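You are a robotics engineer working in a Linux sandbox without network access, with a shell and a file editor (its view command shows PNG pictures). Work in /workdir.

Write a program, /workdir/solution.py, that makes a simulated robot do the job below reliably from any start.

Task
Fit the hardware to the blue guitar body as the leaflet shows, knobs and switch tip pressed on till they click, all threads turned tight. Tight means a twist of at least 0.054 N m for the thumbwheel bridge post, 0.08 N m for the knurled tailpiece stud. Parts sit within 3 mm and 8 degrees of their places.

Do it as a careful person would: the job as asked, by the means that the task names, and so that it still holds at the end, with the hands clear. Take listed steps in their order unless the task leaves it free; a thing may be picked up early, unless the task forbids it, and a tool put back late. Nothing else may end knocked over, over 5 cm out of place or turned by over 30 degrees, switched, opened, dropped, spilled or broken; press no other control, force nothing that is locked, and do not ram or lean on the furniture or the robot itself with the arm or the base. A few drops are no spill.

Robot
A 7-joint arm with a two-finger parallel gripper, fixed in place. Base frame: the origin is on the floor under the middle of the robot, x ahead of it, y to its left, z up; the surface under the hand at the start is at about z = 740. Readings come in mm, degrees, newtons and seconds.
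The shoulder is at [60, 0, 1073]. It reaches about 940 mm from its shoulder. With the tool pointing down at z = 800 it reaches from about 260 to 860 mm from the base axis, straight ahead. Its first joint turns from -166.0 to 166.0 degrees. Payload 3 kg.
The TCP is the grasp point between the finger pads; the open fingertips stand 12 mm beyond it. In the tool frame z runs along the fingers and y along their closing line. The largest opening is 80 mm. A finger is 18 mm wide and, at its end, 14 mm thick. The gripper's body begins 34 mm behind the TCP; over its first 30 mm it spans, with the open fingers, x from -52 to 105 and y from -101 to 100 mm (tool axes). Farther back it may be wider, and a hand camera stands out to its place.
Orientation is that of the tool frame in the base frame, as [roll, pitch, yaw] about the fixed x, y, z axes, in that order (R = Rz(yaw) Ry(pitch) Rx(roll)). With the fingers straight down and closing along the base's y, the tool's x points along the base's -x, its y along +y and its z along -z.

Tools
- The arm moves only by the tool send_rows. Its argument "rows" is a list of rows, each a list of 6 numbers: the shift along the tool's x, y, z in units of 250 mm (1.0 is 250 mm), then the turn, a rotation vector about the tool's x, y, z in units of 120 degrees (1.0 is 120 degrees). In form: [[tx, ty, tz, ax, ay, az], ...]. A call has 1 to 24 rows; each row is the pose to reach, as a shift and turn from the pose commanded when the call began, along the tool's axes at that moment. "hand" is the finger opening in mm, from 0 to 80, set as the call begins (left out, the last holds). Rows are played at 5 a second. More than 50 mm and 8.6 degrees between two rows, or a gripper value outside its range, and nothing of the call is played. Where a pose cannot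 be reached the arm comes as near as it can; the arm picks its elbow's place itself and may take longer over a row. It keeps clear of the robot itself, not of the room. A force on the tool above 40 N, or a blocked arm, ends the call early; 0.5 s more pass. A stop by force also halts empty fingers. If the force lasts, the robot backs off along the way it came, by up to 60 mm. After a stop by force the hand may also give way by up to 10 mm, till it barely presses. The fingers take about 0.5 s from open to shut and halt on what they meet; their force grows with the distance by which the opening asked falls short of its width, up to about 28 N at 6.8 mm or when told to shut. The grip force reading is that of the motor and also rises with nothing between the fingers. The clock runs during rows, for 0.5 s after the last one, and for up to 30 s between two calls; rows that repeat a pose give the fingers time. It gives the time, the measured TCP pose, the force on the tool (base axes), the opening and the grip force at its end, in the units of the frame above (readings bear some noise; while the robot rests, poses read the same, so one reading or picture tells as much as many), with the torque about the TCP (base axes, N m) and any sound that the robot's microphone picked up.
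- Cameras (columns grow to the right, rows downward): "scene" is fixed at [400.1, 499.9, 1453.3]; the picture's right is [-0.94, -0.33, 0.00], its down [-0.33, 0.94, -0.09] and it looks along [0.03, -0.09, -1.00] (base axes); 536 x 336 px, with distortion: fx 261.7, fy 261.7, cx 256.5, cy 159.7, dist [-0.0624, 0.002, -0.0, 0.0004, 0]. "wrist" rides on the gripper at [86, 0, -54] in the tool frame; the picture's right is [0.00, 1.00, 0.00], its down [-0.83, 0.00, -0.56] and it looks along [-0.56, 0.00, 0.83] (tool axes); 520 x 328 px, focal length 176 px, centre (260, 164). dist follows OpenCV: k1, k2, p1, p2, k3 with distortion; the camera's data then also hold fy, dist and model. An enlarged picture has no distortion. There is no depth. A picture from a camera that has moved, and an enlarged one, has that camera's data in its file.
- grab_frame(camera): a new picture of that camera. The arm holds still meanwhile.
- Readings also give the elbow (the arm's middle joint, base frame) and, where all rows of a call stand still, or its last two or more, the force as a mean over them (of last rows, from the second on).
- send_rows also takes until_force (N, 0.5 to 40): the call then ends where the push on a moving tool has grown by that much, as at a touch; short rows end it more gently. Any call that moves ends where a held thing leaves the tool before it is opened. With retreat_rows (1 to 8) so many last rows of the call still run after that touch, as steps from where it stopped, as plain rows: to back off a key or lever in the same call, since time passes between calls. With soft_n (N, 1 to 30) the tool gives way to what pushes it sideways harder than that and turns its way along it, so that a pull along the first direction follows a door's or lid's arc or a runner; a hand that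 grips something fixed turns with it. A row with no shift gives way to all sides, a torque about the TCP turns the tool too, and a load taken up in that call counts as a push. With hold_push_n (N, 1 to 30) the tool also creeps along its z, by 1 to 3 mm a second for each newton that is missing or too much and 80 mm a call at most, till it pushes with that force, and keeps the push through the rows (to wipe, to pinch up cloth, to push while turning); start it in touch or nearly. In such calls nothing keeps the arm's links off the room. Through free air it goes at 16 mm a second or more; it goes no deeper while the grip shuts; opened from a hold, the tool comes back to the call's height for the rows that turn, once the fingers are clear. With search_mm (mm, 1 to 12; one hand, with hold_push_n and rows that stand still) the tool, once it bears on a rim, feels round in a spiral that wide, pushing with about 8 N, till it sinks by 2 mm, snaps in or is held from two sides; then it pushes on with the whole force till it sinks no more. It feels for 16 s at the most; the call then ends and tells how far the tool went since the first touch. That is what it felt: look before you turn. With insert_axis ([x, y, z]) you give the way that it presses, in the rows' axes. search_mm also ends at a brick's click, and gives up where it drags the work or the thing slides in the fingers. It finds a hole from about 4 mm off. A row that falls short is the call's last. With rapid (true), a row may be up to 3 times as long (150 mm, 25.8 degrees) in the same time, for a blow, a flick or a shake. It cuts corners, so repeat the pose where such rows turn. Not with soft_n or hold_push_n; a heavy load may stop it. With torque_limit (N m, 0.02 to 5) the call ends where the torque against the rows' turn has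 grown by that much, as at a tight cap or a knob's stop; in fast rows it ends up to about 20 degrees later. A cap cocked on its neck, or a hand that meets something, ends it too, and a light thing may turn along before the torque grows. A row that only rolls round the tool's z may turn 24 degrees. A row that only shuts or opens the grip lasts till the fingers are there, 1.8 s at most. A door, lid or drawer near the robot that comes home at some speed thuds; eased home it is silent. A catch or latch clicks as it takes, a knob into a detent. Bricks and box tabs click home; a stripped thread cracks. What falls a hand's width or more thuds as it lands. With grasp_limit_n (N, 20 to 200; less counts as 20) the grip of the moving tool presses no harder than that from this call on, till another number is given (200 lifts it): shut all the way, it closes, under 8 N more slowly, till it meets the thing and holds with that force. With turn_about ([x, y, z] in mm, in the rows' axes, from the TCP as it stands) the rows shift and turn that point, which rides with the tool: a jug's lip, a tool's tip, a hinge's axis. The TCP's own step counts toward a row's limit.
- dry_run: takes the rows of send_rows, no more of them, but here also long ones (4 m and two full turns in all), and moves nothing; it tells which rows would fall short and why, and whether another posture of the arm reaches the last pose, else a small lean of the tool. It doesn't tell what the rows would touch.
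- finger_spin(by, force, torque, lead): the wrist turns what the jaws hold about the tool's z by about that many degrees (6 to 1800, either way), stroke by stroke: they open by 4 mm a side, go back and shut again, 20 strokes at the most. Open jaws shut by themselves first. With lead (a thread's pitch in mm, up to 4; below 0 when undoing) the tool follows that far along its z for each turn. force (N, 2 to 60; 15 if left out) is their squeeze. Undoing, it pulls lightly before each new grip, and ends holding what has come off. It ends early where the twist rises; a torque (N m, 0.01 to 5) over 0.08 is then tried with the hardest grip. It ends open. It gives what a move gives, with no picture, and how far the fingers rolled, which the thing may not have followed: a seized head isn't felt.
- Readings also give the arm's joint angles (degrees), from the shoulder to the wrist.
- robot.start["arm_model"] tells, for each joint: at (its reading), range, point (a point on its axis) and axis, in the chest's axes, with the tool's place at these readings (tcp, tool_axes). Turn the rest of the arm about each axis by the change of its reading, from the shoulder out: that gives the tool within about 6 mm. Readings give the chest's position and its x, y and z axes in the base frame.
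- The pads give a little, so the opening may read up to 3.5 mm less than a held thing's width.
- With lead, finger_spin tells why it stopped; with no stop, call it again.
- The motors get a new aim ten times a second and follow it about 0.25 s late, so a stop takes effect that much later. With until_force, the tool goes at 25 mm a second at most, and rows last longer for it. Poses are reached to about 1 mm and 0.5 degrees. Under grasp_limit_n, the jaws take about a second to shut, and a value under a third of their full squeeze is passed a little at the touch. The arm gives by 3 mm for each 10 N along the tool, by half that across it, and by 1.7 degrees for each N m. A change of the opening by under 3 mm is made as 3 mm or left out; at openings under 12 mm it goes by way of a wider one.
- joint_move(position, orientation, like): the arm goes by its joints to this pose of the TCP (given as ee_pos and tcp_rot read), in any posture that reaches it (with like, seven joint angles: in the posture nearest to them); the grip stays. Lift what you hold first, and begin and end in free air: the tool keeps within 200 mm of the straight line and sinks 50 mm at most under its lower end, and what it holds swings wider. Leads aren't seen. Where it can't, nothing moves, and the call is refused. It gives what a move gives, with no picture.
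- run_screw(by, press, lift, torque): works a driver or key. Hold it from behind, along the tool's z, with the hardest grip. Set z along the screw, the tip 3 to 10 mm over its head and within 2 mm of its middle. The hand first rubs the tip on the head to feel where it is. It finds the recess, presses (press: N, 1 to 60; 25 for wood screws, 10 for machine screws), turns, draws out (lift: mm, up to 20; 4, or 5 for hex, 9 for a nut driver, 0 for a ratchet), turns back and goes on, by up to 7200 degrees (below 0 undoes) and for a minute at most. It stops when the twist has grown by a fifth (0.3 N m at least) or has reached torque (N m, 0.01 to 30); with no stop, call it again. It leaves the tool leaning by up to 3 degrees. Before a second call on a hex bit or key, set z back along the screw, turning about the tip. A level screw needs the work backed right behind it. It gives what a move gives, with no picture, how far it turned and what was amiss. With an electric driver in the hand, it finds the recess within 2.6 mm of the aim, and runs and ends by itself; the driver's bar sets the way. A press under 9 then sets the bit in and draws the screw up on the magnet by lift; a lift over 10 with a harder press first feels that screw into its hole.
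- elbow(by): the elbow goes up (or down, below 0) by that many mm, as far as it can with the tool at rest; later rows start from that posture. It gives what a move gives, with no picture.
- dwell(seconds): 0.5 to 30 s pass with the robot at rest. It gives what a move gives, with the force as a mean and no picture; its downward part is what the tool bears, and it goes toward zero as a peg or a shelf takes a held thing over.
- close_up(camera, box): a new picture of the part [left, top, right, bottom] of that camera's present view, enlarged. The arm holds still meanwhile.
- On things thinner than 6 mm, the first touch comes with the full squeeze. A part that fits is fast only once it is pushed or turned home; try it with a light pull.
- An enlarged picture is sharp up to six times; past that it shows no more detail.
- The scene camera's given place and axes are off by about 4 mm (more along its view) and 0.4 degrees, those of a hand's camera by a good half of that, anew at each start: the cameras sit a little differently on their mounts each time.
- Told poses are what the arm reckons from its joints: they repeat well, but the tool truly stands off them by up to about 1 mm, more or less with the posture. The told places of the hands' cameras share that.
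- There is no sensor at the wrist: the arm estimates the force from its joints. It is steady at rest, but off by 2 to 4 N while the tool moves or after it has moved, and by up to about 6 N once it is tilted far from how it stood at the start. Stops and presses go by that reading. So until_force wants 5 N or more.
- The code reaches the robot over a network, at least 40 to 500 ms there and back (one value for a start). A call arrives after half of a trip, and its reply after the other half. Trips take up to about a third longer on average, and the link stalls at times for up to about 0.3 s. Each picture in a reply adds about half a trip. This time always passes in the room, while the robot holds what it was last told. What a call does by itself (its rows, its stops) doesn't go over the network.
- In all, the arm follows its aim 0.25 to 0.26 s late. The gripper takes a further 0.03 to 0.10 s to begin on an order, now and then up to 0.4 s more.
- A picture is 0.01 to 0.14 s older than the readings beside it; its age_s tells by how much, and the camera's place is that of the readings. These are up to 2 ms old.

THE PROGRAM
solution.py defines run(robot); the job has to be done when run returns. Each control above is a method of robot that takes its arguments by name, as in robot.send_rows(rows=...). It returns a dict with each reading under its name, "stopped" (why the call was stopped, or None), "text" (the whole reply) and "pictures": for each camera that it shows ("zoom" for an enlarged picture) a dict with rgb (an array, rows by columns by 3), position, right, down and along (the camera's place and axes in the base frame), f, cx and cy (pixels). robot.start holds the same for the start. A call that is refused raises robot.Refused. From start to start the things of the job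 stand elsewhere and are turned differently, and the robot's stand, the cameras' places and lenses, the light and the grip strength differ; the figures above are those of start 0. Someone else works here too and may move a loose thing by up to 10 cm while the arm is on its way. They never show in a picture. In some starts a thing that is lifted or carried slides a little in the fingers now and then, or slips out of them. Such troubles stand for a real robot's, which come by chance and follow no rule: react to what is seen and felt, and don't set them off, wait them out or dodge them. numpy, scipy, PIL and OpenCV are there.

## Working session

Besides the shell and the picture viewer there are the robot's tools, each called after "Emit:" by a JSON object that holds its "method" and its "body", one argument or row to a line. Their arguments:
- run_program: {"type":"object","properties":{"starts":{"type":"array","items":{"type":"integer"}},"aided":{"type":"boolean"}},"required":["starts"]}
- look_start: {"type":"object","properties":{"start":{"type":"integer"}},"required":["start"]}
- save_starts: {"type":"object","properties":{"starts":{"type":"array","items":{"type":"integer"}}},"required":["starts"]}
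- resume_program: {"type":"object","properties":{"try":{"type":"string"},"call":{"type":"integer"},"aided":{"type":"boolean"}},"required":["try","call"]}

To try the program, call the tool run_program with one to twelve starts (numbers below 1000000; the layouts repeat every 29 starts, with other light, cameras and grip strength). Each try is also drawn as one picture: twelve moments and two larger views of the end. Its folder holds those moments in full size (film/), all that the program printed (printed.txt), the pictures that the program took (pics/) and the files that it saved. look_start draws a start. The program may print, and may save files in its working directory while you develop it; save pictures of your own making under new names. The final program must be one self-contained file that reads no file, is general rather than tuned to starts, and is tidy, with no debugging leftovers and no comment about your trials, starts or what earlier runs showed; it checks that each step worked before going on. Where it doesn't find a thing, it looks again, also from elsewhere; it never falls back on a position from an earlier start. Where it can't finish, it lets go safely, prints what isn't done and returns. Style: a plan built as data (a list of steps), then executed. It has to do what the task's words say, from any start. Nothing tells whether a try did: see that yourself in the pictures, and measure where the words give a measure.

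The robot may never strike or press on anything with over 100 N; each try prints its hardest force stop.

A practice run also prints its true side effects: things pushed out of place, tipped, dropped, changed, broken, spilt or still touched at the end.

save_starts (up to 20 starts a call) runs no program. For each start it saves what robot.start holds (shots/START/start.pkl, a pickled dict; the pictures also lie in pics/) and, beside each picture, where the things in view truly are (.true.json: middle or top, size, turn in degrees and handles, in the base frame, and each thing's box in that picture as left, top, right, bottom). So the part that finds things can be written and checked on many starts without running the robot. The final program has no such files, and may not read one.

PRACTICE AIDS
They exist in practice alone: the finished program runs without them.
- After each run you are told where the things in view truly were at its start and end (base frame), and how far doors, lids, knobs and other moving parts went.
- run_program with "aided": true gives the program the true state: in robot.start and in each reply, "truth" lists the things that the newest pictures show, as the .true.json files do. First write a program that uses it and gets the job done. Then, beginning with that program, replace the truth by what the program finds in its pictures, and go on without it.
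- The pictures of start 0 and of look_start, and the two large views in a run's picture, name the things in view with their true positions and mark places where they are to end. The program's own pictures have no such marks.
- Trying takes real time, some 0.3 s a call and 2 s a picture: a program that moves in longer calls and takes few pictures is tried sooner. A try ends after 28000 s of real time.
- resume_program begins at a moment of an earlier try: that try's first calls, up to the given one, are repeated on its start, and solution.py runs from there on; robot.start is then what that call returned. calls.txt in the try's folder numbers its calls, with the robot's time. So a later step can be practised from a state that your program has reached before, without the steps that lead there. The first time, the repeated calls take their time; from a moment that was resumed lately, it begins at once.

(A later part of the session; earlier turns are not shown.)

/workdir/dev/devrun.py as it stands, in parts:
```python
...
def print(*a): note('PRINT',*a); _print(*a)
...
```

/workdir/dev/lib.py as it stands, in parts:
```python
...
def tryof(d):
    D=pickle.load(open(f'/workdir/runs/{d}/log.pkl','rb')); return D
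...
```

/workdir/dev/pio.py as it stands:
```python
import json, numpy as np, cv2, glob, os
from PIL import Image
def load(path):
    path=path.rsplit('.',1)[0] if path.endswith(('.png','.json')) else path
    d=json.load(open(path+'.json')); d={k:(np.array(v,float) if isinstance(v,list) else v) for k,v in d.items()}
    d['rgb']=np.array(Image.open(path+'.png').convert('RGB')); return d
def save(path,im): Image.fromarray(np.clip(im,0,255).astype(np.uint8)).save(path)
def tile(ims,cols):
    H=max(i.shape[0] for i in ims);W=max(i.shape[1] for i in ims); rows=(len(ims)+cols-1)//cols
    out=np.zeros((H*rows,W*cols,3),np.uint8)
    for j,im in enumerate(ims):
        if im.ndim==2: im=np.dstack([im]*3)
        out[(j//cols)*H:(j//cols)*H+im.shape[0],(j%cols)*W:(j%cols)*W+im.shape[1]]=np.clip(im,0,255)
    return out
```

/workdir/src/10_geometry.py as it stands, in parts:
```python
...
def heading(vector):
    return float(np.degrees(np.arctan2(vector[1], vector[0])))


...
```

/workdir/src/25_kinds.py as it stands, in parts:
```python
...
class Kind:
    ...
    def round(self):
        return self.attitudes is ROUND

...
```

```bash
cd /workdir && cat src/30_vision.py src/40_bench.py
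```

```text
# ---------------------------------------------------------------------------
# Pictures, and fitting shapes to their edges.
# ---------------------------------------------------------------------------

class View:
    """A picture with its camera, and the things that the hand puts in the line of sight."""

    def __init__(self, rgb, camera, focal, middle, screens=()):
        self.rgb, self.camera, self.focal, self.middle, self.screens = rgb, camera, focal, middle, list(screens)
        self.smooth = cv2.GaussianBlur(rgb.astype(np.float32), (0, 0), 0.8)
        self.size = np.array(rgb.shape[1::-1])

    @classmethod
    def of(cls, picture, correction=np.eye(4), screens=()):
        rgb, focal, middle = picture["rgb"], picture["f"], np.array([picture["cx"], picture["cy"]]) - 0.5
        if picture.get("dist") is not None:
            lens, ideal = (np.array([[focal, 0, middle[0]], [0, f, middle[1]], [0, 0, 1]]) for f in (picture["fy"], focal))
            rgb = cv2.undistort(rgb, lens, np.asarray(picture["dist"], float), None, ideal)
        axes = Rotation.from_matrix(np.c_[picture["right"], picture["down"], picture["along"]]).as_matrix()
        return cls(rgb, pose(picture["position"], axes) @ correction, focal, middle, screens)

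    def levelled(self, points, scale):
        """The view turned to look straight down on some points at scale pixels per mm, and which pixels it fills."""
        camera = pose(self.eye, np.diag([1.0, -1, -1]))
        local = apply(inverse(camera), points)
        focal = scale * local[:, 2].mean()
        pixels = focal * local[:, :2] / np.maximum(local[:, 2:], local[:, 2].mean() / 2)
        middle, size = -pixels.min(0), np.ptp(pixels, axis=0).astype(int) + 2
        rays = np.dstack([(np.indices(size).T - middle) / focal, np.ones(size[::-1])]) * (1, -1, -1)
        source = self.project(self.eye + 100 * rays)[0]
        finer = self.focal / self.project(points.mean(0))[1] / scale
        rgb = cv2.GaussianBlur(self.rgb, (0, 0), float(np.clip(0.4 * finer, 0.3, 4)))
        rgb = cv2.remap(rgb, source.astype(np.float32), None, cv2.INTER_LINEAR, borderMode=cv2.BORDER_REPLICATE)
        return View(rgb, camera, focal, middle, self.screens), self.inside(source, 0)

    @property
    def eye(self):
        return self.camera[:3, 3]

    def project(self, points):
        local = (points - self.eye) @ self.camera[:3, :3]
        depth = np.maximum(local[..., 2], 1.0)
        return self.middle + self.focal * local[..., :2] / depth[..., None], depth

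    def rays(self, pixels):
        flat = (np.asarray(pixels, float) - self.middle) / self.focal
        return np.concatenate([flat, np.ones_like(flat[..., :1])], -1) @ self.camera[:3, :3].T

    def on_level(self, pixels, z):
        rays = self.rays(pixels)
        return self.eye + rays * ((z - self.eye[2]) / np.minimum(rays[..., 2:], -1e-3))

    def inside(self, pixels, margin=2):
        return ((pixels > margin) & (pixels < self.size - 1 - margin)).all(-1)

    def unscreened(self, points, screens=()):
        clear = np.ones(len(points), bool)
        for thing in [*self.screens, *screens]:
            clear &= ~thing.hides(points, self.eye)
        return clear

    def outline(self, shape, place, screens=()):
        """The shape's visible edge samples: indices, pixels, normals and pixels per mm."""
        chosen = shape.visible_edges(apply(inverse(place), self.eye))
        points = apply(place, shape.at[chosen])
        pixels, depth = self.project(points)
        along = self.project(points + 0.1 * shape.tangent[chosen] @ place[:3, :3].T)[0] - pixels
        scale = self.focal / depth
        keep = self.inside(pixels) & (np.linalg.norm(along, axis=1) > 0.02 * scale)
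        keep[keep] = self.unscreened(points[keep], screens)
        return chosen[keep], pixels[keep], unit(along[keep]) @ [[0, 1], [-1, 0]], scale[keep]

    def contrast(self, pixels, normals, reach):
        """How strongly the colour steps across each sample, at every pixel within reach."""
        steps = np.arange(-reach - 1, reach + 2)[:, None]
        line = pixels[:, None] + steps * normals[:, None]
        side = (normals @ [[0, 1], [-1, 0]])[:, None]
        left, centre, right = (
            cv2.remap(self.smooth, (line + k * side).astype(np.float32), None, cv2.INTER_LINEAR,
                      borderMode=cv2.BORDER_REPLICATE) for k in (-1.5, 0, 1.5))
        colour = (left + centre + right) / 3
        across = np.linalg.norm(colour[:, 2:] - colour[:, :-2], axis=2) / 2
        lengthwise = np.linalg.norm(right - left, axis=2)[:, 1:-1] / 3
        return np.maximum(across - lengthwise, 0) / (colour.mean((1, 2))[:, None] + 40)

    def match(self, shape, place, reach, screens=()):
        """Pairs the shape's edge samples with picture edges up to reach mm away."""
        chosen, pixels, normals, scale = self.outline(shape, place, screens)
        if not len(chosen):
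            return chosen, pixels, normals, scale, np.zeros(0)
        span = int(np.clip(np.ceil(reach * np.median(scale)), 2, 40)) + 1
        contrast = self.contrast(pixels, normals, span)
        before, middle, after = contrast[:, :-2], contrast[:, 1:-1], contrast[:, 2:]
        offsets = np.arange(1 - span, span)
        strength = middle ** 2 / (middle ** 2 + EDGE_CONTRAST ** 2) * ((middle >= before) & (middle >= after))
        best = (strength * np.sqrt(middle) * np.exp(-1.5 * (offsets / span) ** 2)).argmax(1)
        pick = np.arange(len(best)), best
        bend = np.maximum(2 * middle[pick] - before[pick] - after[pick], 1e-9)
        found = offsets[best] + np.clip((after[pick] - before[pick]) / (2 * bend), -0.5, 0.5)
        return chosen, pixels + found[:, None] * normals, normals, scale, strength[pick] * shape.length[chosen]

    def misfit(self, points, found, normals, scale):
        """Distances (mm) from projected points to their matched edges, and gradients by the points."""
        pixels, depth = self.project(points)
        slope = np.c_[normals, -(normals * (pixels - self.middle)).sum(1) / self.focal]
        gradient = slope @ self.camera[:3, :3].T * (self.focal / depth / scale)[:, None]
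        return ((pixels - found) * normals).sum(1) / scale, gradient


EDGE_CONTRAST = 0.04
REACHES = (2.0, 1.5, 1.0, 0.7, 0.5, 0.4)


def nudge(place, step, pivot):
    """Shifts a pose by step[:3] and turns it by the rotation vector step[3:] about a pivot."""
    return pose(pivot + step[:3]) @ turn(step[3:]) @ pose(-pivot) @ place


def fit(shape, place, views, reaches=REACHES, give=(30, 30, 30, 30, 30, 30), screens=()):
    """Moves a shape onto its edges in the views; give is how freely it shifts and turns (base axes)."""
    start, stiffness = place, np.diag(0.2 / np.square(give))
    for reach in reaches:
        matches = [(view, view.match(shape, place, reach, screens)) for view in views]
        for _ in range(3):
            pivot = apply(place, shape.centre)
            moved = np.r_[pivot - apply(start, shape.centre), rotation_vector(place @ inverse(start))]
            normal, pull = stiffness.copy(), stiffness @ moved
            for view, (chosen, found, normals, scale, weight) in matches:
                points = apply(place, shape.at[chosen])
                error, gradient = view.misfit(points, found, normals, scale)
                rows = np.c_[gradient, np.radians(np.cross(points - pivot, gradient))]
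                weight = weight / (1 + (error / np.maximum(0.5 * reach, 0.7 / scale)) ** 2) ** 2
                normal += rows.T @ (rows * weight[:, None])
                pull += rows.T @ (weight * error)
            place = nudge(place, -np.linalg.solve(normal, pull), pivot)
    return place


def edge_support(shape, place, views, screens=(), slack=0.3):
    """The length of the shape's visible edges that the views bear out, and their whole length."""
    borne = whole = 0.0
    for view in views:
        chosen, found, normals, scale, weight = view.match(shape, place, slack, screens)
        error = view.misfit(apply(place, shape.at[chosen]), found, normals, scale)[0]
        borne += (weight * np.exp(-0.5 * (error / np.maximum(slack, 0.8 / scale)) ** 2)).sum()
        whole += shape.length[chosen].sum()
    return borne, whole


class EdgeMap:
    """A view's edges by direction, widened so that roughly placed shapes can be scored on them."""

    DIRECTIONS = 8

    def __init__(self, view, near, grain):
        self.view = view
        scale = view.focal / view.project(near)[1]
        size = np.round(view.size * min(1.0, 3.0 / grain / scale)).astype(int)
        image = cv2.GaussianBlur(cv2.resize(view.rgb.astype(np.float32), size, interpolation=cv2.INTER_AREA), (0, 0), 0.8)
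        dx, dy = (cv2.Sobel(image, cv2.CV_32F, *order, scale=1 / 8) for order in ((1, 0), (0, 1)))
        xx, xy, yy = (dx * dx).sum(2), (dx * dy).sum(2), (dy * dy).sum(2)
        brightness = cv2.blur(image.mean(2), (5, 5)) + 40
        self.size = np.round(view.size * min(1.0, 1.5 / grain / scale)).astype(int)
        layers = []
        for angle in np.arange(self.DIRECTIONS) * np.pi / self.DIRECTIONS:
            c, s = np.float32(np.cos(angle)), np.float32(np.sin(angle))
            across = np.maximum(c * c * xx + 2 * c * s * xy + s * s * yy, 0)
            contrast = np.maximum(np.sqrt(across) - 1.5 * np.sqrt(np.maximum(xx + yy - across, 0)), 0) / brightness
            layer = contrast ** 2 / (contrast ** 2 + EDGE_CONTRAST ** 2) * (across / (xx + yy + 1e-6))
            layer = cv2.resize(cv2.dilate(layer, np.ones((3, 3))), self.size, interpolation=cv2.INTER_AREA)
            layers.append(cv2.GaussianBlur(layer, (0, 0), 0.6) - 0.3)
        self.layers = np.array(layers)

    def cells(self, pixels):
        return (pixels + 0.5) * self.size / self.view.size - 0.5

    def scores(self, shape, place, offsets):
        """The shape's score at each offset from a place."""
        chosen, pixels, normals, _ = self.view.outline(shape, place)
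        layers = np.round(np.arctan2(normals[:, 1], normals[:, 0]) * self.DIRECTIONS / np.pi).astype(int) % self.DIRECTIONS
        weights = shape.length[chosen]
        centre = apply(place, shape.centre)
        moves = self.cells(self.view.project(centre + offsets)[0]) - self.cells(self.view.project(centre)[0])
        low, high = np.floor(moves.min(0)).astype(int), np.ceil(moves.max(0)).astype(int) + 1
        pad = int(max(np.abs(low).max(), np.abs(high).max())) + 1
        if getattr(self, "pad", -1) < pad:
            self.pad, self.padded = pad, np.pad(self.layers, ((0, 0), (pad, pad), (pad, pad)))
        windows = np.lib.stride_tricks.sliding_window_view(self.padded, (high - low)[::-1], (1, 2))
        column, row = (np.round(self.cells(pixels)).astype(int) + low + self.pad).T
        total = np.tensordot(weights.astype(np.float32), windows[layers, row, column], 1)
        return ndimage.map_coordinates(total, (moves - low).T[::-1], order=1, mode="nearest")


def search(shape, places, edge_maps, offsets):
    """The best of the places, at its best offset."""
    scores = np.array([sum(edges.scores(shape, place, offsets) for edges in edge_maps) for place in places])
    which, offset = np.unravel_index(scores.argmax(), scores.shape)
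    return pose(offsets[offset]) @ places[which]


# ---------------------------------------------------------------------------
# The bench as a map of heights, to keep the arm clear of what stands there.
# ---------------------------------------------------------------------------

class Relief:
    """The height of the highest thing over each square millimetre."""

    ORIGIN, SIZE = np.array([-500, -1200]), np.array([1800, 2400])

    def __init__(self, things, floor):
        self.heights = np.full(self.SIZE[::-1], floor, np.float32)
        self.widened = {0: self.heights}
        for thing in things:
            for solid in thing.shape.solids:
                self.add(solid, thing.place)

    def cells(self, points):
        return np.clip(np.round(points[..., :2] - self.ORIGIN).astype(np.int32), 0, self.SIZE - 1)

    def add(self, solid, place):
        corners = apply(place, solid.points)
        cells = np.round(corners[:, :2] - self.ORIGIN)
        low, high = self.cells(corners).min(0), self.cells(corners).max(0) + 1
        patch = self.heights[low[1]:high[1], low[0]:high[0]]
        covered = cv2.fillConvexPoly(np.zeros(patch.shape, np.uint8), cv2.convexHull((cells - low).astype(np.int32)), 1)
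        x, y = np.ix_(*[np.arange(a, b) + origin for a, b, origin in zip(low, high, self.ORIGIN)])
        top = np.full(patch.shape, corners[:, 2].max())
        for plane in solid.planes @ inverse(place):
            if 0.15 < plane[2] < 0.99999:
                top = np.minimum(top, (-plane[3] - plane[0] * x.T - plane[1] * y.T) / plane[2])
        np.maximum(patch, top, out=patch, where=covered > 0, casting="unsafe")

    def under(self, points, margin=0):
        """The greatest height within a margin round each point."""
        if margin not in self.widened:
            form = cv2.MORPH_ELLIPSE if margin < 6 else cv2.MORPH_RECT
            self.widened[margin] = cv2.dilate(self.heights, cv2.getStructuringElement(form, (2 * margin + 1,) * 2))
        cells = self.cells(points)
        return self.widened[margin][cells[..., 1], cells[..., 0]]

    def gap(self, points, margin=0):
        """How high the lowest of the points (last axis but one) is over the map."""
        return (points[..., 2] - self.under(points, margin)).min(-1)

    def in_sight(self, points, eye):
        steps = np.arange(4, 200, 3.0)[:, None] * unit(eye - points)[:, None]
        return self.gap(points[:, None] + steps) > 0


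def surroundings(mat):
    """Room to keep out of, beside and behind the mat."""
    width, depth = np.ptp(mat.shape.corners, axis=0)[:2]
    blocks = [slab(rectangle(width + 1200, 600, y=depth / 2 + 320), 0, 900)]
    for side, (distance, height) in itertools.product((-1, 1), ((60, 30), (140, 150))):
        blocks.append(slab(rectangle(600, depth + 100, x=side * (width / 2 + distance + 300)), 0, height))
    return Thing(Shape([(block, None) for block in blocks], spacing=200), mat.place)


# ---------------------------------------------------------------------------
# What is known of the things on the bench.
# ---------------------------------------------------------------------------

TABLE = 740.0
GUITAR_BODY, GUITAR_TOP, LEAFLET = guitar_body(), guitar_top(), leaflet()
BOARDS = bridge_board(), pickup_board()
FLAT, FLAT_PART = (20, 20, 0.01, 0.01, 0.01, 5), (8, 8, 5, 0.01, 0.01, 10)


def find_mat(view):
    """The green mat that the guitar lies on. Its y axis points away from the robot."""
    spots = view.on_level(np.indices(view.size).T, TABLE)[..., :2].astype(np.float32)
    green, blue = greenish(view.smooth), view.smooth[..., 2] > 1.3 * view.smooth[..., 0] + 5
    green = ndimage.binary_opening(green & (np.linalg.norm(spots, axis=2) < 1300), iterations=2)
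    labels, count = ndimage.label(ndimage.binary_dilation(green | ndimage.binary_opening(blue, iterations=2), iterations=3))
    if not green.any():
        raise Trouble("the mat is not in view")
    spots = spots[green & (labels == np.bincount(labels[green]).argmax())]
    centre, sides, yaw = cv2.minAreaRect(spots)
    axes = [turn(Z, yaw + 90 * (sides[1] > sides[0]) + change) for change in np.arange(-5, 5, 0.25)]
    axes = min(axes, key=lambda frame: np.ptp(spots @ frame[:2, 0]))
    axes = axes @ turn(Z, 180 * (axes[:2, 1] @ centre < 0))
    low, high = np.percentile(spots @ axes[:2, :2], (0.02, 99.98), axis=0)
    return Thing(mat(*(high - low - 12)), axes @ shift(*(low + high) / 2, TABLE))


def find_flat(shape, name, start, yaws, views, palette, known):
    """Finds a big thing that stands flat somewhere on the mat."""
    place, attitudes = start, [pose(axes=start[:3, :3]) @ turn(Z, yaw) for yaw in yaws]
    for reach, step in ((500, 7), (70, 4), (20, 3)):
        centre = apply(place, shape.centre)
        frame = box(centre * (1, 1, 0) + TABLE * Z, reach + 1.5 * shape.radius, reach + 1.5 * shape.radius, 0)
        maps = [ColourMap(view, palette, known, frame, 1 / step) for view in views]
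        area, place = likeliest(by_colour(maps, shape), shape, attitudes, centre + lattice((reach, reach, 0), step))
    if area < 15000:
        raise Trouble(f"the {name} is not in view")
    return Thing(shape, fit(shape, place, views, (8, 5, 3, 2), FLAT), name)


@dataclass(eq=False)
class Sighting:
    """A part as the pictures have it, and how well they bear it out."""

    part: Thing
    area: float
    edges: float
    merit: float

    @property
    def sure(self):
        return self.area > 0.12 and self.edges > 0.3 and self.merit > 0.4


class Bench:
    def __init__(self):
        self.palette = self.mat = self.guitar = None
        self.others, self.loose, self.fitted = [], [], []

    def move_guitar(self, place):
        for part in self.fitted:
            part.place = place @ inverse(self.guitar) @ part.place
        self.guitar = place

    def things(self, without=()):
        guitar = [Thing(shape, self.guitar, "guitar") for shape in (GUITAR_BODY, GUITAR_TOP) if self.guitar is not None]
        return [thing for thing in [self.mat, *guitar, *self.others, *self.fitted, *self.loose] if thing not in without]

    def relief(self, without=(), floor=TABLE):
        return Relief([*self.things(without)[1:], surroundings(self.mat)], floor)

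    def airspace(self):
        """The relief to travel over, which allows for parts that are not where they were."""
        return self.relief(floor=TABLE + 37)

    def find_guitar(self, views, palette):
        start = self.mat.place @ shift(z=GUITAR_HEIGHT)
        body = find_flat(GUITAR_BODY, "guitar", start, range(0, 360, 6), views, palette, [self.mat])
        self.move_guitar(body.place)

    def find_furniture(self, views):
        """Takes the mat, the guitar, the leaflet and the boards from pictures of the whole bench."""
        self.palette, self.mat, self.others = Palette(views[0]), find_mat(views[0]), []
        self.find_guitar(views, self.palette)
        for shape, name in ((LEAFLET, "leaflet"), (BOARDS[1], "board"), (BOARDS[1], "board")):
            self.others.append(find_flat(shape, name, self.mat.place, range(-21, 22, 3), views, self.palette, self.things()))
        self.others[1:] = max(([Thing(shape, board.place, board.name) for shape, board in zip(shapes, self.others[1:])]
                               for shapes in (BOARDS, BOARDS[::-1])),
                              key=lambda boards: sum(edge_support(b.shape, b.place, views, slack=2)[0] for b in boards))

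    def screens(self, centre, radius, without=()):
        """The things that may hide some of a part of this size."""
        return [thing for thing in self.things(without)[1:] if thing.corners[:, 2].max() > centre[2]
                and np.linalg.norm(thing.corners[:, :2] - centre[:2], axis=1).min() < radius + 45]

    def locate(self, kind, views, centre, reach, without=()):
        """The likeliest way in which a part of this kind lies near a point."""
        shape, scale = kind.shape, float(np.clip(25 / kind.shape.radius, 0.7, 1.5))
        views = [view for view in views if view.inside(view.project(centre)[0], 0)]
        if not views:
            return None
        known, frame = self.things(without), box(centre, *np.add(reach, shape.radius + 5))
        maps = [ColourMap(view, self.palette, known, frame, scale) for view in views]
        screens = self.screens(centre, shape.radius, without)
        ground, colours = Relief(known[1:], TABLE), by_colour(maps, shape)
        edge_maps = [EdgeMap(view, centre, 0.8) for view in views]

        def score(attitude, centres):
            place = pose(centres.mean(0)) @ attitude @ pose(-shape.centre)
            edges = sum(edge_map.scores(shape, place, centres - centres.mean(0)) for edge_map in edge_maps)
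            return colours(attitude, centres) / kind.area + 1.5 * edges / len(views) / kind.length

        def sighting(start, give, favour=0.0):
            place = fit(shape, start, views, give=give, screens=screens)
            area = colours(pose(axes=place[:3, :3]), apply(place, [shape.centre]))[0] / kind.area
            borne, whole = edge_support(shape, place, views, screens)
            astray = np.clip(abs(ground.gap(apply(place, shape.at))) - 2, 0, 6)
            merit = area + (2.0 * borne - 0.6 * whole) / len(views) / kind.length - 0.05 * astray + favour
            return Sighting(Thing(shape, place, kind.name), area, borne / max(whole, 1), merit)

        centres = centre + lattice(reach, 1.4 / scale)
        rough = [likeliest(colours, shape, group, centres) for group in kind.attitudes]
        if max(area for area, _ in rough) < 0.08 * kind.area:
            return None
        rough = [improve(score, shape, place, [Z], [0] if kind.round else [3, 2]) for _, place in rough]
        sightings = [sighting(place, FLAT_PART, 0.08) for _, place in rough if tilt_of(place) < 1]
        for _, place in [rough[0], *sorted(rough[1:], key=lambda pair: -pair[0])[:3]]:
            place = improve(score, shape, place, (X, Y) if kind.round else (X, Z, Y), (13, 8, 4), 0 if kind.round else 15)[1]
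            sightings.append(sighting(place, (8, 8, 5, 10, 10, 10), 0 if kind.round else -tilt_of(place) / 500))
        return max(sightings, key=lambda sighting: sighting.merit)

    def missing(self, kind):
        return kind.count - sum(part.name == kind.name for part in self.loose + self.fitted)

    def find_parts(self, views):
        """Looks in the views for the parts whose places are not known, big ones first."""
        width, depth = np.ptp(self.mat.shape.corners, axis=0)[:2]
        spots = apply(self.mat.place, lattice((width / 2, depth / 2, 0), 2.0))
        spots[:, 2] = Relief(self.things(self.loose + self.fitted)[1:], TABLE).under(spots)
        spots = spots[spots[:, 2] < TABLE + GUITAR_HEIGHT + 3]
        frames = [spots[view.inside(view.project(spots)[0])] for view in views]
        for batch, upright_only in itertools.product(BATCHES, (True, False)):
            kinds, sightings = [kind for kind in batch if self.missing(kind) > 0], []
            maps = [ColourMap(view, self.palette, self.things(), frame, 1.0 if batch[0].round else 0.5)
                    for view, frame in zip(views, frames) if kinds and len(frame) > 100]
            for kind in kinds:
                shape, centres = kind.shape, spots + kind.shape.centre[2] * Z
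                if kind.round and not upright_only:
                    scores = mean_over_views(colours.blobs(shape.solids[0].material, shape.radius, centres) for colours in maps)
                else:
                    attitudes = kind.attitudes[0 if upright_only else -1]
                    scores = np.max([by_colour(maps, shape)(attitude, centres) for attitude in attitudes], 0)
                reach = max(8, 0.35 * shape.radius)
                seeds = [spot for spot in peaks(scores, centres, self.missing(kind) + (1 if upright_only else 4), 2 * reach)
                         if scores[spot] > (0.5 if upright_only else 0.25) * scores.max()]
                sightings += [self.locate(kind, views, centres[spot], (reach, reach, 10)) for spot in seeds]
            for sighting in sorted(filter(None, sightings), key=lambda sighting: -sighting.merit):
                part = sighting.part
                if (sighting.sure and (sighting.merit > 0.9 or not upright_only) and self.missing(KINDS[part.name]) > 0
                        and not any(part.overlaps(other) for other in self.loose + self.fitted)):
                    self.loose.append(part)
                    note("found", part.name, part.centre.round(), round(tilt_of(part.place)), round(sighting.merit, 2))
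```

```bash
cd /workdir && cat src/35_colour.py dev/lib.py; grep -v "found\|stroke" runs/015_start4/notes.txt | sed -n '1,200p' | cut -c1-170 | awk '/STEP 4/{p=1} p' | head -120
```

```text
# ---------------------------------------------------------------------------
# Colours, and finding things by their colours and edges.
# ---------------------------------------------------------------------------

# Each material from deep shade to glare, in a light that gives the mat the colour MAT_GREEN.
MAT_GREEN = (95, 112, 95)
COLOURS = {
    "mat": [(42, 50, 42), (65, 76, 64), (91, 107, 90), (118, 136, 116)],
    "walnut": [(60, 43, 33), (90, 66, 52), (120, 90, 74), (150, 116, 98)],
    "maple": [(87, 63, 39), (140, 110, 75), (198, 162, 116), (254, 207, 152), (310, 250, 185)],
    "bare wood": [(12, 29, 38), (45, 30, 18), (76, 49, 29), (111, 78, 52), (148, 103, 68), (189, 135, 85)],
    "blue": [(13, 28, 37), (20, 45, 62), (38, 86, 128), (60, 102, 144), (104, 131, 164), (140, 156, 182), (180, 186, 204)],
    "paper": [(48, 73, 97), (106, 122, 130), (109, 103, 94), (184, 170, 156), (225, 210, 194)],
    "cream": [(99, 83, 61), (150, 132, 105), (207, 184, 148), (255, 226, 188), (320, 290, 240)],
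    "black": [(20, 17, 15), (40, 36, 34), (60, 55, 52), (90, 84, 78)],
    "chrome": [(65, 60, 52), (101, 94, 84), (147, 137, 125), (207, 194, 181), (280, 262, 245), (400, 400, 400)],
    "gold": [(75, 42, 8), (102, 65, 10), (146, 104, 35), (215, 160, 54), (290, 224, 105), (380, 300, 150), (450, 380, 224)],
    "amber": [(87, 53, 10), (130, 85, 20), (182, 120, 30), (200, 140, 60), (241, 181, 112), (280, 208, 153)],
    "orange": [(90, 42, 10), (140, 68, 18), (192, 100, 32), (220, 130, 80)],
}


def greenish(rgb):
    red, green, blue = np.moveaxis(rgb.astype(float), -1, 0)
    return (green > 1.02 * red + 2) & (green > 1.02 * blue + 2)


class Palette:
    """How like each material the colours of one camera are."""

    def __init__(self, view):
        gain = np.median(view.rgb[greenish(view.rgb)], axis=0) / MAT_GREEN
        bins = self.tint(np.indices((64, 64, 64)).reshape(3, -1).T * 4 + 1.5)
        self.tables = {None: np.ones(len(bins), np.float32)}
        for material, colours in COLOURS.items():
            tints = self.tint(np.minimum([0.6 * np.array(colours[0]), *colours] * gain, 255))
            likeness = [1 / (1 + np.square(np.square(bins - tint).sum(1) / 4)) for tint in tints]
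            self.tables[material] = np.max([0.5 * likeness[0], *likeness[1:]], 0)

    @staticmethod
    def tint(rgb):
        red, green, blue = np.log(rgb + 25, dtype=np.float32).T
        return np.c_[(red - green) / 0.05, (blue - green) / 0.075, (red + 2 * green + blue) / 0.8]

    def likeness(self, material, view):
        return self.tables[material][(view.rgb.astype(np.int32) >> 2) @ (4096, 64, 1)]


def patches(view, shape, place):
    """The polygons (in 16ths of a pixel) that a shape covers in a view, with their materials, from far to near."""
    camera = inverse(view.camera) @ place
    eye = inverse(camera)[:3, 3]
    pieces = [(solid.points, solid.material)
              for solid in sorted(shape.solids, key=lambda solid: -np.square(solid.centre - eye).sum())]
    pieces += [(outline, material) for outline, normal, material in shape.markings if normal @ (eye - outline[0]) > 0]
    for points, material in pieces:
        points = apply(camera, points)
        ahead = points[:, 2] > 20
        if not ahead.all():
            front, behind = points[ahead, None], points[~ahead]
            cuts = front + (behind - front) * (front[..., 2:] - 20) / (front[..., 2:] - behind[:, 2:])
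            points = np.vstack([points[ahead], cuts.reshape(-1, 3)])
        if len(points):
            yield cv2.convexHull(np.int32(16 * (view.middle + view.focal * points[:, :2] / points[:, 2:]))), material


class ColourMap:
    """How much better each material explains a view's pixels than the things known to be there."""

    def __init__(self, view, palette, known, frame, scale):
        view, filled = view.levelled(frame, scale)
        self.view, self.palette, self.layers = view, palette, {}
        masks = {material: np.zeros(view.size[::-1], np.uint8) for material in ("mat", None)}
        for thing in [*known, *view.screens]:
            for polygon, material in patches(view, thing.shape, thing.place):
                mask = masks.setdefault(material, np.zeros_like(masks[None]))
                cv2.fillConvexPoly(mask, polygon, 1, shift=4)
        brush = np.ones((2 * int(np.ceil(scale)) + 1,) * 2)
        self.explained = np.max([cv2.dilate(mask, brush) * palette.likeness(material, view)
                                 for material, mask in masks.items()], 0)
        self.counts = np.float32(filled & (masks["mat"] > masks[None]))

    def layer(self, material):
        if material not in self.layers:
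            gain = self.palette.likeness(material, self.view) - self.explained
            self.layers[material] = np.maximum(gain, -0.4 if material == "chrome" else -1) * self.counts
        return self.layers[material]

    def scores(self, shape, attitude, centres):
        """With the shape's centre at each point: the area (square mm) it explains anew, and the share of it in view."""
        result = np.zeros((2, len(centres)))
        pixels = self.view.project(centres)[0]
        seen = self.view.inside(pixels, -1)
        if not seen.any():
            return result
        middle = centres[seen].mean(0)
        pieces = list(patches(self.view, shape, pose(middle) @ attitude @ pose(-shape.centre)))
        materials = sorted({material for _, material in pieces if material})
        corners = np.vstack([polygon[:, 0] for polygon, _ in pieces]) // 16
        low, size = corners.min(0), np.ptp(corners, axis=0) + 2
        template = np.zeros((*size[::-1], len(materials)), np.float32)
        for polygon, material in pieces:
            cv2.fillConvexPoly(template, polygon - 16 * low, [float(material == m) for m in materials], shift=4)
        pixel, distance = self.view.project(middle)
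        moves = np.round(pixels[seen] - pixel).astype(int)
        first = moves.min(0)

        def overlap(image, weights):
            window = cv2.warpAffine(image, np.c_[np.eye(2), -low - first], size + moves.max(0) - first,
                                    flags=cv2.INTER_NEAREST)
            return cv2.matchTemplate(window, weights, cv2.TM_CCORR)[tuple((moves - first).T[::-1])]

        result[0, seen] = sum(overlap(self.layer(material), template[..., k]) for k, material in enumerate(materials))
        result[1, seen] = overlap(self.counts, template.sum(2)) / max(template.sum(), 1)
        return result * [[(distance / self.view.focal) ** 2], [1]]


    def blobs(self, material, radius, centres):
        """How much more of a material there is within a radius of each point than round about, and if it is in view."""
        pixels, depth = self.view.project(centres)
        seen = self.view.inside(pixels, 0)
        layer, scale = np.maximum(self.layer(material), 0), self.view.focal / np.median(depth)
        inner, outer = (cv2.GaussianBlur(layer, (0, 0), k * radius * scale) for k in (0.5, 1.0))
        return np.array([ndimage.map_coordinates(image, pixels.T[::-1], order=0) * seen
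                         for image in (inner - 1.5 * outer, self.counts)])


def mean_over_views(results):
    total, share = sum(results)
    return total / np.maximum(share, 1)


def by_colour(maps, shape):
    """A function that scores a shape in an attitude at many centres by the area that it explains."""
    return lambda attitude, centres: mean_over_views(colours.scores(shape, attitude, centres) for colours in maps)


def peaks(scores, centres, count, apart):
    """The indices of the highest scores at places well apart."""
    scores, found = scores.copy(), []
    for _ in range(count):
        found.append(scores.argmax())
        scores[np.linalg.norm(centres - centres[found[-1]], axis=1) < apart] = -np.inf
    return found


def likeliest(score, shape, attitudes, centres):
    """The highest score of a shape in any of the attitudes at any of the centres, and its place there."""
    scores = np.array([score(attitude, centres) for attitude in attitudes])
    which, spot = np.unravel_index(scores.argmax(), scores.shape)
    return scores.max(), pose(centres[spot]) @ attitudes[which] @ pose(-shape.centre)


def improve(score, shape, place, axes, steps, reach=0):
    """Turns and shifts a shape, step by step, to where it scores highest. The first shift may reach farther."""
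    for step, axis in itertools.product(steps, axes):
        attitudes = [pose(axes=place[:3, :3]) @ turn(axis, angle) for angle in sorted({0, step, -step})]
        offsets = lattice((2.4 + reach, 2.4 + reach, 4), 1.2 if reach else 0.8)
        (best, place), reach = likeliest(score, shape, attitudes, apply(place, shape.centre) + offsets), 0
    return best, place
import sys, glob, pickle, time
def note(*a): pass
sys.path.insert(0,'/workdir/dev')
from pio import *
for _f in sorted(glob.glob('/workdir/src/*.py')):
    exec(compile(open(_f).read(),_f,'exec'))
def draw(view, items, zoom=1, color=(255,0,0)):
    im=cv2.resize(view.rgb,None,fx=zoom,fy=zoom,interpolation=cv2.INTER_CUBIC) if zoom!=1 else view.rgb.copy()
    for shape,place in items:
        c,px,n,s=view.outline(shape,place)
        for p in px:
            q=np.round((p+.5)*zoom-.5).astype(int); cv2.circle(im,tuple(int(v) for v in q),1 if zoom>1 else 0,color,-1)
    return im
def ortho(view, frame, xr, yr, res):
    xs=np.arange(xr[0],xr[1],1/res); ys=np.arange(yr[1],yr[0],-1/res)
    G=np.dstack([*np.meshgrid(xs,ys),np.zeros((len(ys),len(xs)))])
    px,_=view.project(apply(frame,G))
    return cv2.remap(view.rgb,px.astype(np.float32),None,cv2.INTER_CUBIC), view.inside(px)
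def loadlog(d):
    D=pickle.load(open(glob.glob(f'/workdir/runs/{d}*/log.pkl')[0],'rb'))
    for t,q,r in D['pics']: q['rgb']=cv2.imdecode(q.pop('jpg'),1)
    return D
RUN={s:('013' if s in(0,6) else '014')+'_start%d/'%s for s in (0,1,2,3,5,6,8,9,10,13,15,16,18,19)}
def loadrun(s):
    D=pickle.load(open(f'/workdir/runs/{RUN[s]}log.pkl','rb')); D['views']=[]
    for t,q,r in D['pics']:
        q['rgb']=cv2.imdecode(q.pop('jpg'),1); T=pose(r['ee_pos'],Rotation.from_euler('xyz',r['tcp_rot'],degrees=True).as_matrix())
        D['views'].append((t,View.of(q,D['corr'],[Thing(fingers(round(max(r['width'],0),1)),T),Thing(PALM,T)])))
    b=[t for t in D['things'] if t['name']=='BODY'][0]; D['B']=pose([*b['centre'][:2],784])@turn(Z,b['yaw'])@shift(0,3)
    D['get']=lambda *k:[v for t,v in D['views'] if isinstance(t,str) and t in k]
    P=[(t[1],v) for t,v in D['views'] if not isinstance(t,str)]; D['parts']=[(P[i][0],[P[i][1],P[i+1][1]]) for i in range(0,len(P),2)]
    return D
KN={'hbC':'cream humbucker','hbB':'black humbucker','ring':'ring','tail':'tailpiece','bridge':'bridge','wash':'washer','kG':'gold knob','kB':'black knob','stud':'stud','post':'post','tip':'tip'}
def loadbench(s,D):
    F=pickle.load(open('/workdir/dev/furn.pkl','rb'))[s]; b=Bench(); b.palette=Palette(D['get']('over')[0]); b.mat=Thing(mat(*F[1]),F[0]); b.guitar=F[2]
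    b.others=[Thing(LEAFLET if k<0 else BOARDS[k],P,n) for P,n,k in F[3]]
    return b
def truths(D):
    return [t for t,_ in D['parts']]
def cmp(part,T):
    c=[(np.linalg.norm(part.centre-t['centre']),t) for t in T if KN[t['name']]==part.name]
    if not c: return 999,None
    return min(c,key=lambda x:x[0])
def tryof(d):
    D=pickle.load(open(f'/workdir/runs/{d}/log.pkl','rb')); return D
def benchof(S):
    b=Bench(); b.mat=Thing(mat(*S['mat'][1]),S['mat'][0]); b.guitar=S['guitar']; b.others=[Thing(LEAFLET if k<0 else BOARDS[k],P,n) for n,P,k in S['others']]
    b.loose=[Thing(KINDS[n].shape,P,n) for n,P in S['loose']]; b.fitted=[Thing(KINDS[n].shape,P,n) for n,P in S['fitted']]; return b
def viewof(D,k):
    "k counts from 1 as in the notes"
    n,q,r,S=D['pics'][k-1]; q=dict(q); q['rgb']=cv2.imdecode(q.pop('jpg'),1)[...,::-1].copy(); T=pose(r['ee_pos'],Rotation.from_euler('xyz',r['tcp_rot'],degrees=True).as_matrix())
    sc=[Thing(fingers(round(max(r['width'],0),1)),T),Thing(PALM,T)]
    if S and S['held']: sc.append(Thing(KINDS[S['held'][0]].shape,T@S['held'][1],S['held'][0]))
    v=View.of(q,S['corr'] if S else np.eye(4),sc); v.tool=T; v.state=S; return v
def paletteof(D):
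    return Palette(viewof(D,1))
#209 p49 t304 STEP 4 stud
#216 p51 t312 inspect stud ([159.8 458.7 751.3] 0 [0.89 0.79 2.08])
#216 p51 t312 pick stud 0 w 14.8 28.8 cost 0 tool [-0 -0 -1] held [0 0 -1] [0 -0 24] park None
#221 p52 t319 glance [0.1 0.1 -0] 121 154
#234 p54 t336 grip [0.4 -0.1 0.2] [0.1 0.4 -0] (0.8 0.81)
#236 p55 t337 register [-0 -0 0] 157 382
#239 p55 t341 lowered [0.2 -0.1] -1.3
#242 p55 t348 pull 0 (3.9 4.9 -6.4)
#272 p55 t442 twist the twist at the wrist rose to the torque asked for 1
#283 p57 t454 register [-0 -0 0] 0 0
#283 p57 t454 register [-0 -0 0] 0 0
#283 p57 t454 at register < confirm < verify < carry_out < _carry2
#283 p57 t454 PRINT Trouble: the guitar is not where it was.
#285 p57 t458 STEP 4 stud
#292 p59 t466 inspect stud ([420.7 488.1 786.3] 0 [0.44 0.75 1.23])
#300 p59 t484 pull 0.1 (1.6 0.4 -7.4)
#316 p59 t526 twist the twist at the wrist rose to the torque asked for 2
#327 p61 t539 register [-0 -0 0] 0 0
#327 p61 t539 register [-0 -0 0] 0 0
#327 p61 t539 at register < confirm < verify < carry_out < _carry2
#327 p61 t539 PRINT Trouble: the guitar is not where it was.
#329 p61 t542 STEP 4 stud
#336 p63 t549 inspect stud ([420.7 488.2 785.7] 0 [0.44 0.75 1.22])
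#344 p63 t568 pull 0.1 (1.3 -1.9 -3)
#360 p63 t611 twist the twist at the wrist rose to the torque asked for 2
#371 p65 t623 register [-0 -0 0] 0 0
#371 p65 t623 register [0.83 -1.24 -0.03] 23 30
#371 p65 t623 confirm stud [-0.9 0.2 -0.4] [1 0.3 0] 107 135
#371 p65 t623 STEP 5 stud
#378 p67 t631 inspect stud ([233.3 725 759.5] 0 [1.02 0.72 2.04])
#378 p67 t631 pick stud 0 w 14.8 28.8 cost 0 tool [-0 0 -1] held [0 0 -1] [0 -0 24] park None
#383 p68 t638 glance [-0.1 0.3 0] 125 154
#396 p70 t657 grip [1.4 -0 0.4] [0 -1 0] (0.76 0.83)
#398 p71 t659 register [-0.86 0.05 -0.37] 506 824
#401 p71 t663 lowered [0.2 -0.3] 0.5
#404 p71 t669 pull 0 (5.9 4.2 -11.3)
#438 p71 t777 twist the twist at the wrist rose to the torque asked for 0
#449 p73 t789 register [0.97 -1.06 -0.5] 87 125
#449 p73 t789 confirm stud [-0.1 0.1 0.2] [0.2 0.1 -0] 179 233
#449 p73 t789 STEP 6 post
#456 p75 t798 inspect post ([121.1 529.4 759.8] 0 [0.83 0.75 1.8])
#456 p75 t798 pick post 0 w 4 18 cost 0 tool [0 0 -1] held [0 0 -1] [0 -0 25.5] park None
#461 p76 t804 glance [0.1 -0.8 -0] 3 127
#461 p76 t804 at pick < fetch < carry_out < _carry2
#461 p76 t804 PRINT Trouble: the post does not show under the fingers.
#463 p76 t807 STEP 6 post
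#470 p78 t814 inspect post ([157.8 597.3 759.7] 0 [0.77 0.8 1.84])
#470 p78 t814 pick post 0 w 4 18 cost 0 tool [-0 0 -1] held [0 0 -1] [0 -0 25.5] park None
#475 p79 t819 glance [0 -0.3 -0] 102 127
#488 p81 t840 grip [-0.8 -0 -0.1] [0 -0.1 0] (0.75 0.72)
#490 p82 t841 register [-0.54 -0.42 0.07] 982 1760
#492 p82 t845 lowered [0.4 -0.4] -3.3
#495 p82 t851 pull 0 (2.1 4.2 -3.5)
#523 p82 t930 twist None 20
#531 p82 t947 at take_standing < screw < carry_out < _carry2
#531 p82 t947 PRINT Trouble: the fingers met something on their way to the post.
#533 p82 t950 STEP 6 post
#540 p84 t956 inspect post ([449 449.6 788.8] 0 [0.28 0.77 1.09])
#544 p84 t965 at take_standing < screw < carry_out < _carry2
#544 p84 t965 PRINT Trouble: the fingers met something on their way to the post.
#679 p123 t1151 STEP 6 post
#687 p125 t1190 inspect post ([449 449.5 788.2] 0 [0.26 0.78 1])
#691 p125 t1198 at take_standing < screw < carry_out < _carry2
#691 p125 t1198 PRINT Trouble: the fingers met something on their way to the post.
#693 p125 t1201 STEP 6 post
#700 p127 t1207 inspect post ([449.1 449.6 788.5] 0 [0.23 0.78 0.96])
#708 p127 t1221 pull 0 (1.8 0.2 -5.4)
#726 p127 t1270 twist the twist at the wrist rose to the torque asked for 1
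#737 p129 t1282 register [0.71 0.45 0.22] 60 266
#737 p129 t1282 register [2.31 1.51 -1.35] 95 133
#737 p129 t1282 confirm post [-1.9 -1.6 0.2] [-0.4 0 -0] 160 200
#744 p131 t1290 register [-0.5 0.22 0.53] 371 747
#744 p131 t1290 confirm post [-1.9 -1.8 0] [0.1 0.2 -0] 155 191
#744 p131 t1290 at carry_out < _carry2
#744 p131 t1290 PRINT Trouble: the post does not sit as it should.
#881 p170 t1491 STEP 6 post
#890 p172 t1532 inspect post ([183.1 671.1 761.4] 6 [1.04 0.26 0.97])
#890 p172 t1532 PRINT The post is not where it was.
#909 p177 t1555 inspect post ([182.4 672.2 760.6] 168 [0.89 0.3 0.88])
#909 p177 t1555 PRINT The post is not where it was.
#927 p182 t1575 inspect post ([184.1 669.9 760.2] 171 [0.89 0.3 0.89])
#927 p182 t1575 PRINT The post is not where it was.
#945 p187 t1595 inspect post ([182.9 670.8 762.9] 146 [0.85 0.35 0.89])
#945 p187 t1595 pick post 146 w 16.7 30.7 cost 0 tool [0.2 0.14 -0.97] held [-0.71 0 0.71] [7.1 -0 -0.6] park 120
#950 p188 t1604 glance [-0.2 0.1 -0] 32 77
#953 p188 t1609 at close_on < pick < fetch < carry_out < _carry2
#953 p188 t1609 PRINT Trouble: the fingers did not get a proper hold of the post.
#955 p188 t1613 STEP 6 post
#962 p190 t1619 inspect post ([180.4 540 763.1] 145 [0.89 0.35 0.91])
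#962 p190 t1619 pick post 145 w 16.7 30.7 cost 0 tool [0.09 -0 -1] held [0.5 0 0.87] [-5 -0 -2.2] park 120
#967 p191 t1629 glance [-0.3 -0.6 -0] 16 143
#967 p191 t1629 at pick < fetch < carry_out < _carry2
#967 p191 t1629 PRINT Trouble: the post does not show under the fingers.
#970 p191 t1636 PRINT Not done: post, post, bridge, tailpiece, gold knob, gold knob, black knob, black knob, washer, tip.
#970 p191 t1636 END cpu 273
```

View /tmp/o.png

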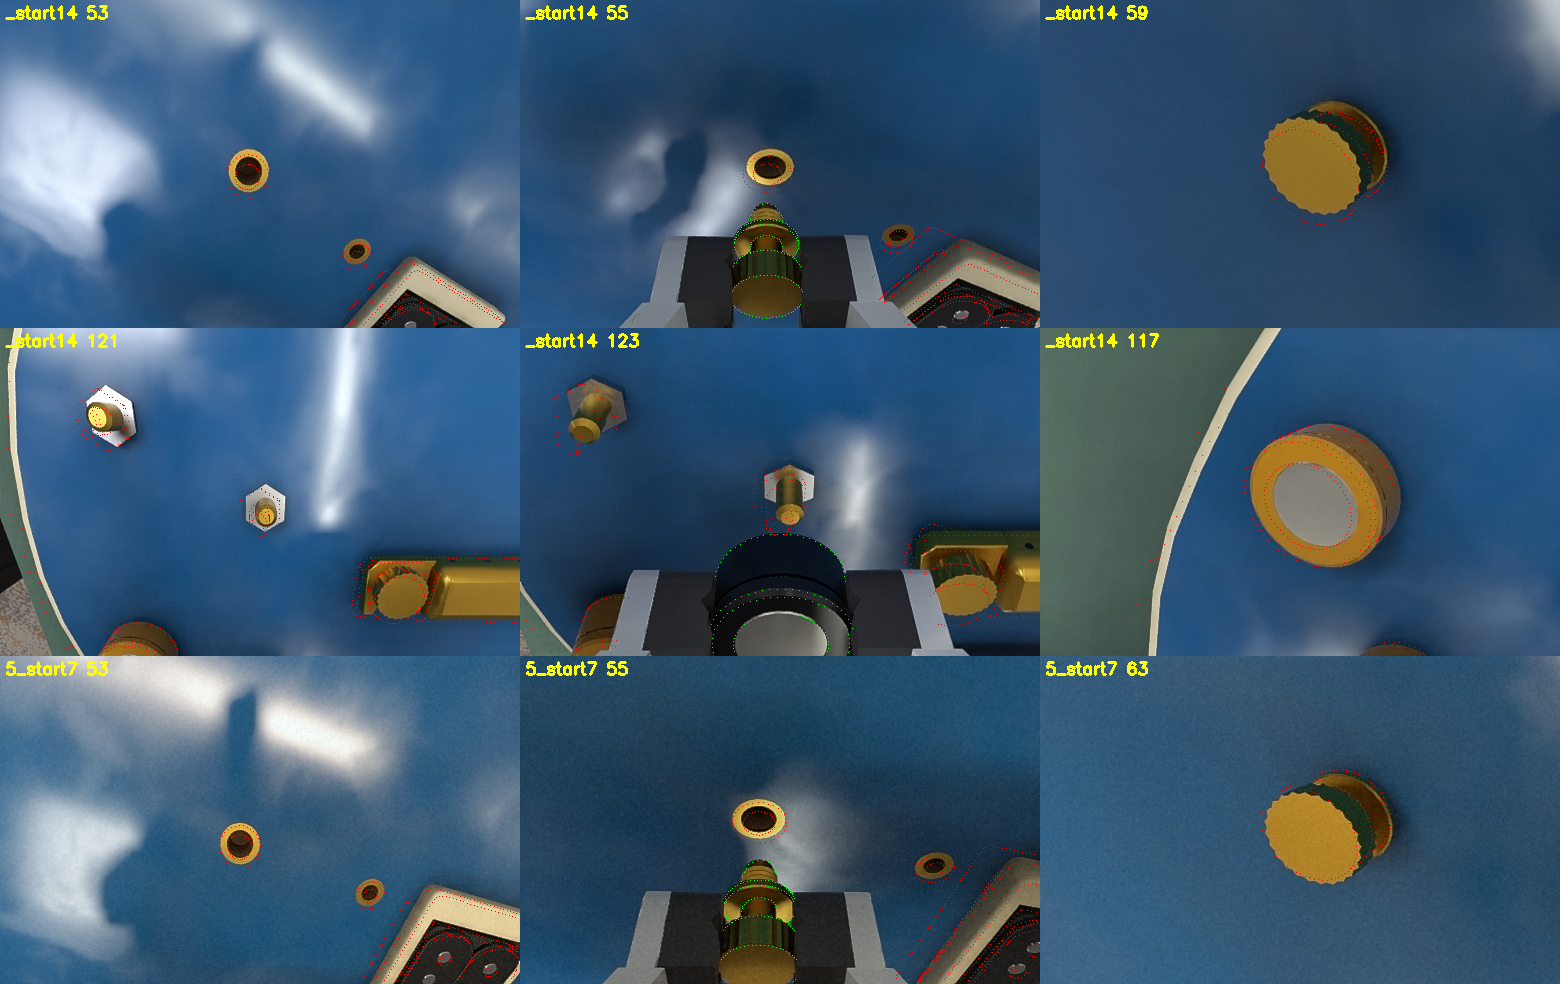

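```bash
cd /workdir && cat > /tmp/a.py <<'E'
exec(open('/workdir/dev/lib.py').read())
for r in ('015_start14','015_start7','015_start4','015_start0'):
    D=tryof(r); last=None; print(r, 'corr',D['pics'][-1][3]['corr'][:3,3].round(2))
    out=[]
    for k,(n,q,rr,S) in enumerate(D['pics'],1):
        if S and S['guitar'] is not None and (last is None or not np.allclose(last,S['guitar'])):
            last=S['guitar']; out.append(f"p{k}:{last[0,3]:.1f},{last[1,3]:.1f},{last[2,3]:.1f},{heading(last[:3,0]):.2f}")
    print(' '.join(out))
E
OMP_NUM_THREADS=1 python /tmp/a.py; ls runs/015_start14; ls runs | tail -8
```

```text
015_start14 corr [-0.8   1.71  1.04]
p1:490.3,5.9,784.0,-91.36 p4:491.1,1.6,784.1,-89.53 p8:492.6,0.9,784.1,-89.38 p24:493.1,0.8,783.8,-89.38 p26:493.1,0.9,784.3,-89.35 p32:493.2,2.2,784.2,-89.42 p34:492.9,2.0,784.3,-89.44 p40:493.8,1.8,783.9,-89.42 p42:493.8,2.1,783.9,-89.35 p48:492.5,1.2,784.7,-89.46 p50:492.2,1.5,785.2,-89.48 p56:494.8,2.9,785.0,-89.42 p60:494.1,1.2,784.9,-89.42 p66:493.9,2.6,784.1,-89.42 p68:493.9,1.4,784.1,-89.36 p74:493.9,2.2,783.9,-89.03 p76:494.2,1.4,784.0,-89.04 p82:493.7,2.2,784.0,-89.32 p84:493.4,2.0,781.4,-89.21 p86:494.4,2.5,783.6,-88.89 p92:493.5,2.3,783.2,-89.10 p94:493.9,1.9,783.7,-89.23 p100:493.6,1.4,784.6,-89.14 p102:493.9,0.9,784.2,-88.90 p108:493.5,1.8,784.4,-89.01 p110:493.5,0.9,785.0,-88.85 p116:492.3,1.1,785.7,-89.25 p118:490.8,1.3,785.7,-89.24 p124:492.9,2.8,784.1,-89.27 p126:492.7,2.3,784.6,-89.31 p132:493.0,1.5,784.8,-89.35 p134:493.3,0.9,784.5,-89.35 p140:491.0,0.3,784.5,-88.83 p142:491.3,0.1,784.1,-88.80 p148:490.7,-0.2,785.1,-88.67
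015_start7 corr [ 1.9  -1.06 -1.46]
p1:522.6,-17.6,784.0,-89.82 p4:522.0,-15.1,784.0,-88.57 p8:523.7,-16.6,783.5,-88.30 p24:523.7,-16.6,783.3,-88.32 p26:523.8,-16.6,783.4,-88.25 p32:523.8,-16.6,783.4,-88.28 p34:523.4,-16.9,783.7,-88.31 p40:523.9,-16.7,783.8,-88.29 p42:523.9,-16.5,783.3,-88.19 p48:523.2,-16.5,784.3,-88.11 p50:523.1,-16.8,784.4,-88.33 p56:523.8,-16.6,783.9,-88.32 p69:523.2,-16.6,784.0,-88.63 p71:523.5,-16.4,783.5,-88.31 p111:523.7,-15.9,783.9,-88.48 p118:523.8,-15.9,784.0,-88.56 p122:523.0,-16.4,784.0,-88.62 p124:523.3,-16.6,783.4,-88.37 p164:523.4,-16.4,783.5,-88.54 p171:522.8,-15.6,783.9,-88.62
015_start4 corr [ 0.85 -1.78 -0.44]
p1:461.0,385.9,784.0,-45.17 p4:455.1,389.1,784.0,-46.40 p8:457.2,390.1,782.8,-46.69 p24:457.4,389.9,782.7,-46.79 p26:457.4,389.7,782.9,-46.76 p32:457.2,390.4,783.0,-46.81 p34:457.4,390.2,783.1,-46.82 p40:457.4,389.8,782.9,-46.75 p42:457.5,389.7,783.1,-46.77 p48:457.5,390.2,783.6,-46.77 p50:457.3,390.4,783.5,-46.66 p66:456.9,388.9,783.5,-46.66 p72:456.6,390.1,783.1,-46.38 p74:456.5,388.6,782.6,-46.41 p83:456.0,388.7,782.7,-46.18 p88:455.5,389.2,784.0,-45.82 p90:455.9,389.0,783.8,-46.22 p130:458.5,388.4,782.5,-46.28 p132:458.1,388.9,783.0,-46.55 p135:455.4,388.6,784.1,-46.03 p137:455.6,388.8,783.2,-46.18
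015_start0 corr [-0.03  0.56 -5.12]
p1:459.4,383.7,784.0,-44.82 p4:459.7,381.2,784.0,-44.23 p8:459.4,381.0,784.5,-43.96 p30:459.5,381.2,784.5,-43.86 p32:459.4,381.2,784.5,-43.92 p38:459.6,381.2,784.4,-43.98 p40:459.2,380.7,784.7,-43.97 p46:459.6,381.2,784.7,-43.94 p48:459.5,381.2,784.7,-43.86 p54:459.8,381.5,785.3,-44.16 p56:459.3,381.5,785.4,-44.05 p62:459.3,381.4,785.0,-43.98 p75:459.0,381.6,784.1,-44.92 p77:459.6,380.9,784.7,-43.94 p117:459.7,381.0,784.4,-43.78 p124:459.6,380.8,784.3,-43.64 p128:458.9,382.1,784.1,-44.88 p130:459.3,381.0,784.2,-44.02 p170:459.5,381.1,784.3,-43.89 p177:459.3,381.4,784.8,-43.84
calls.txt
film
film.png
log.pkl
mycalls.txt
notes.txt
pics
printed.txt
solution.py
014_start3
014_start5
014_start8
014_start9
015_start0
015_start14
015_start4
015_start7
```

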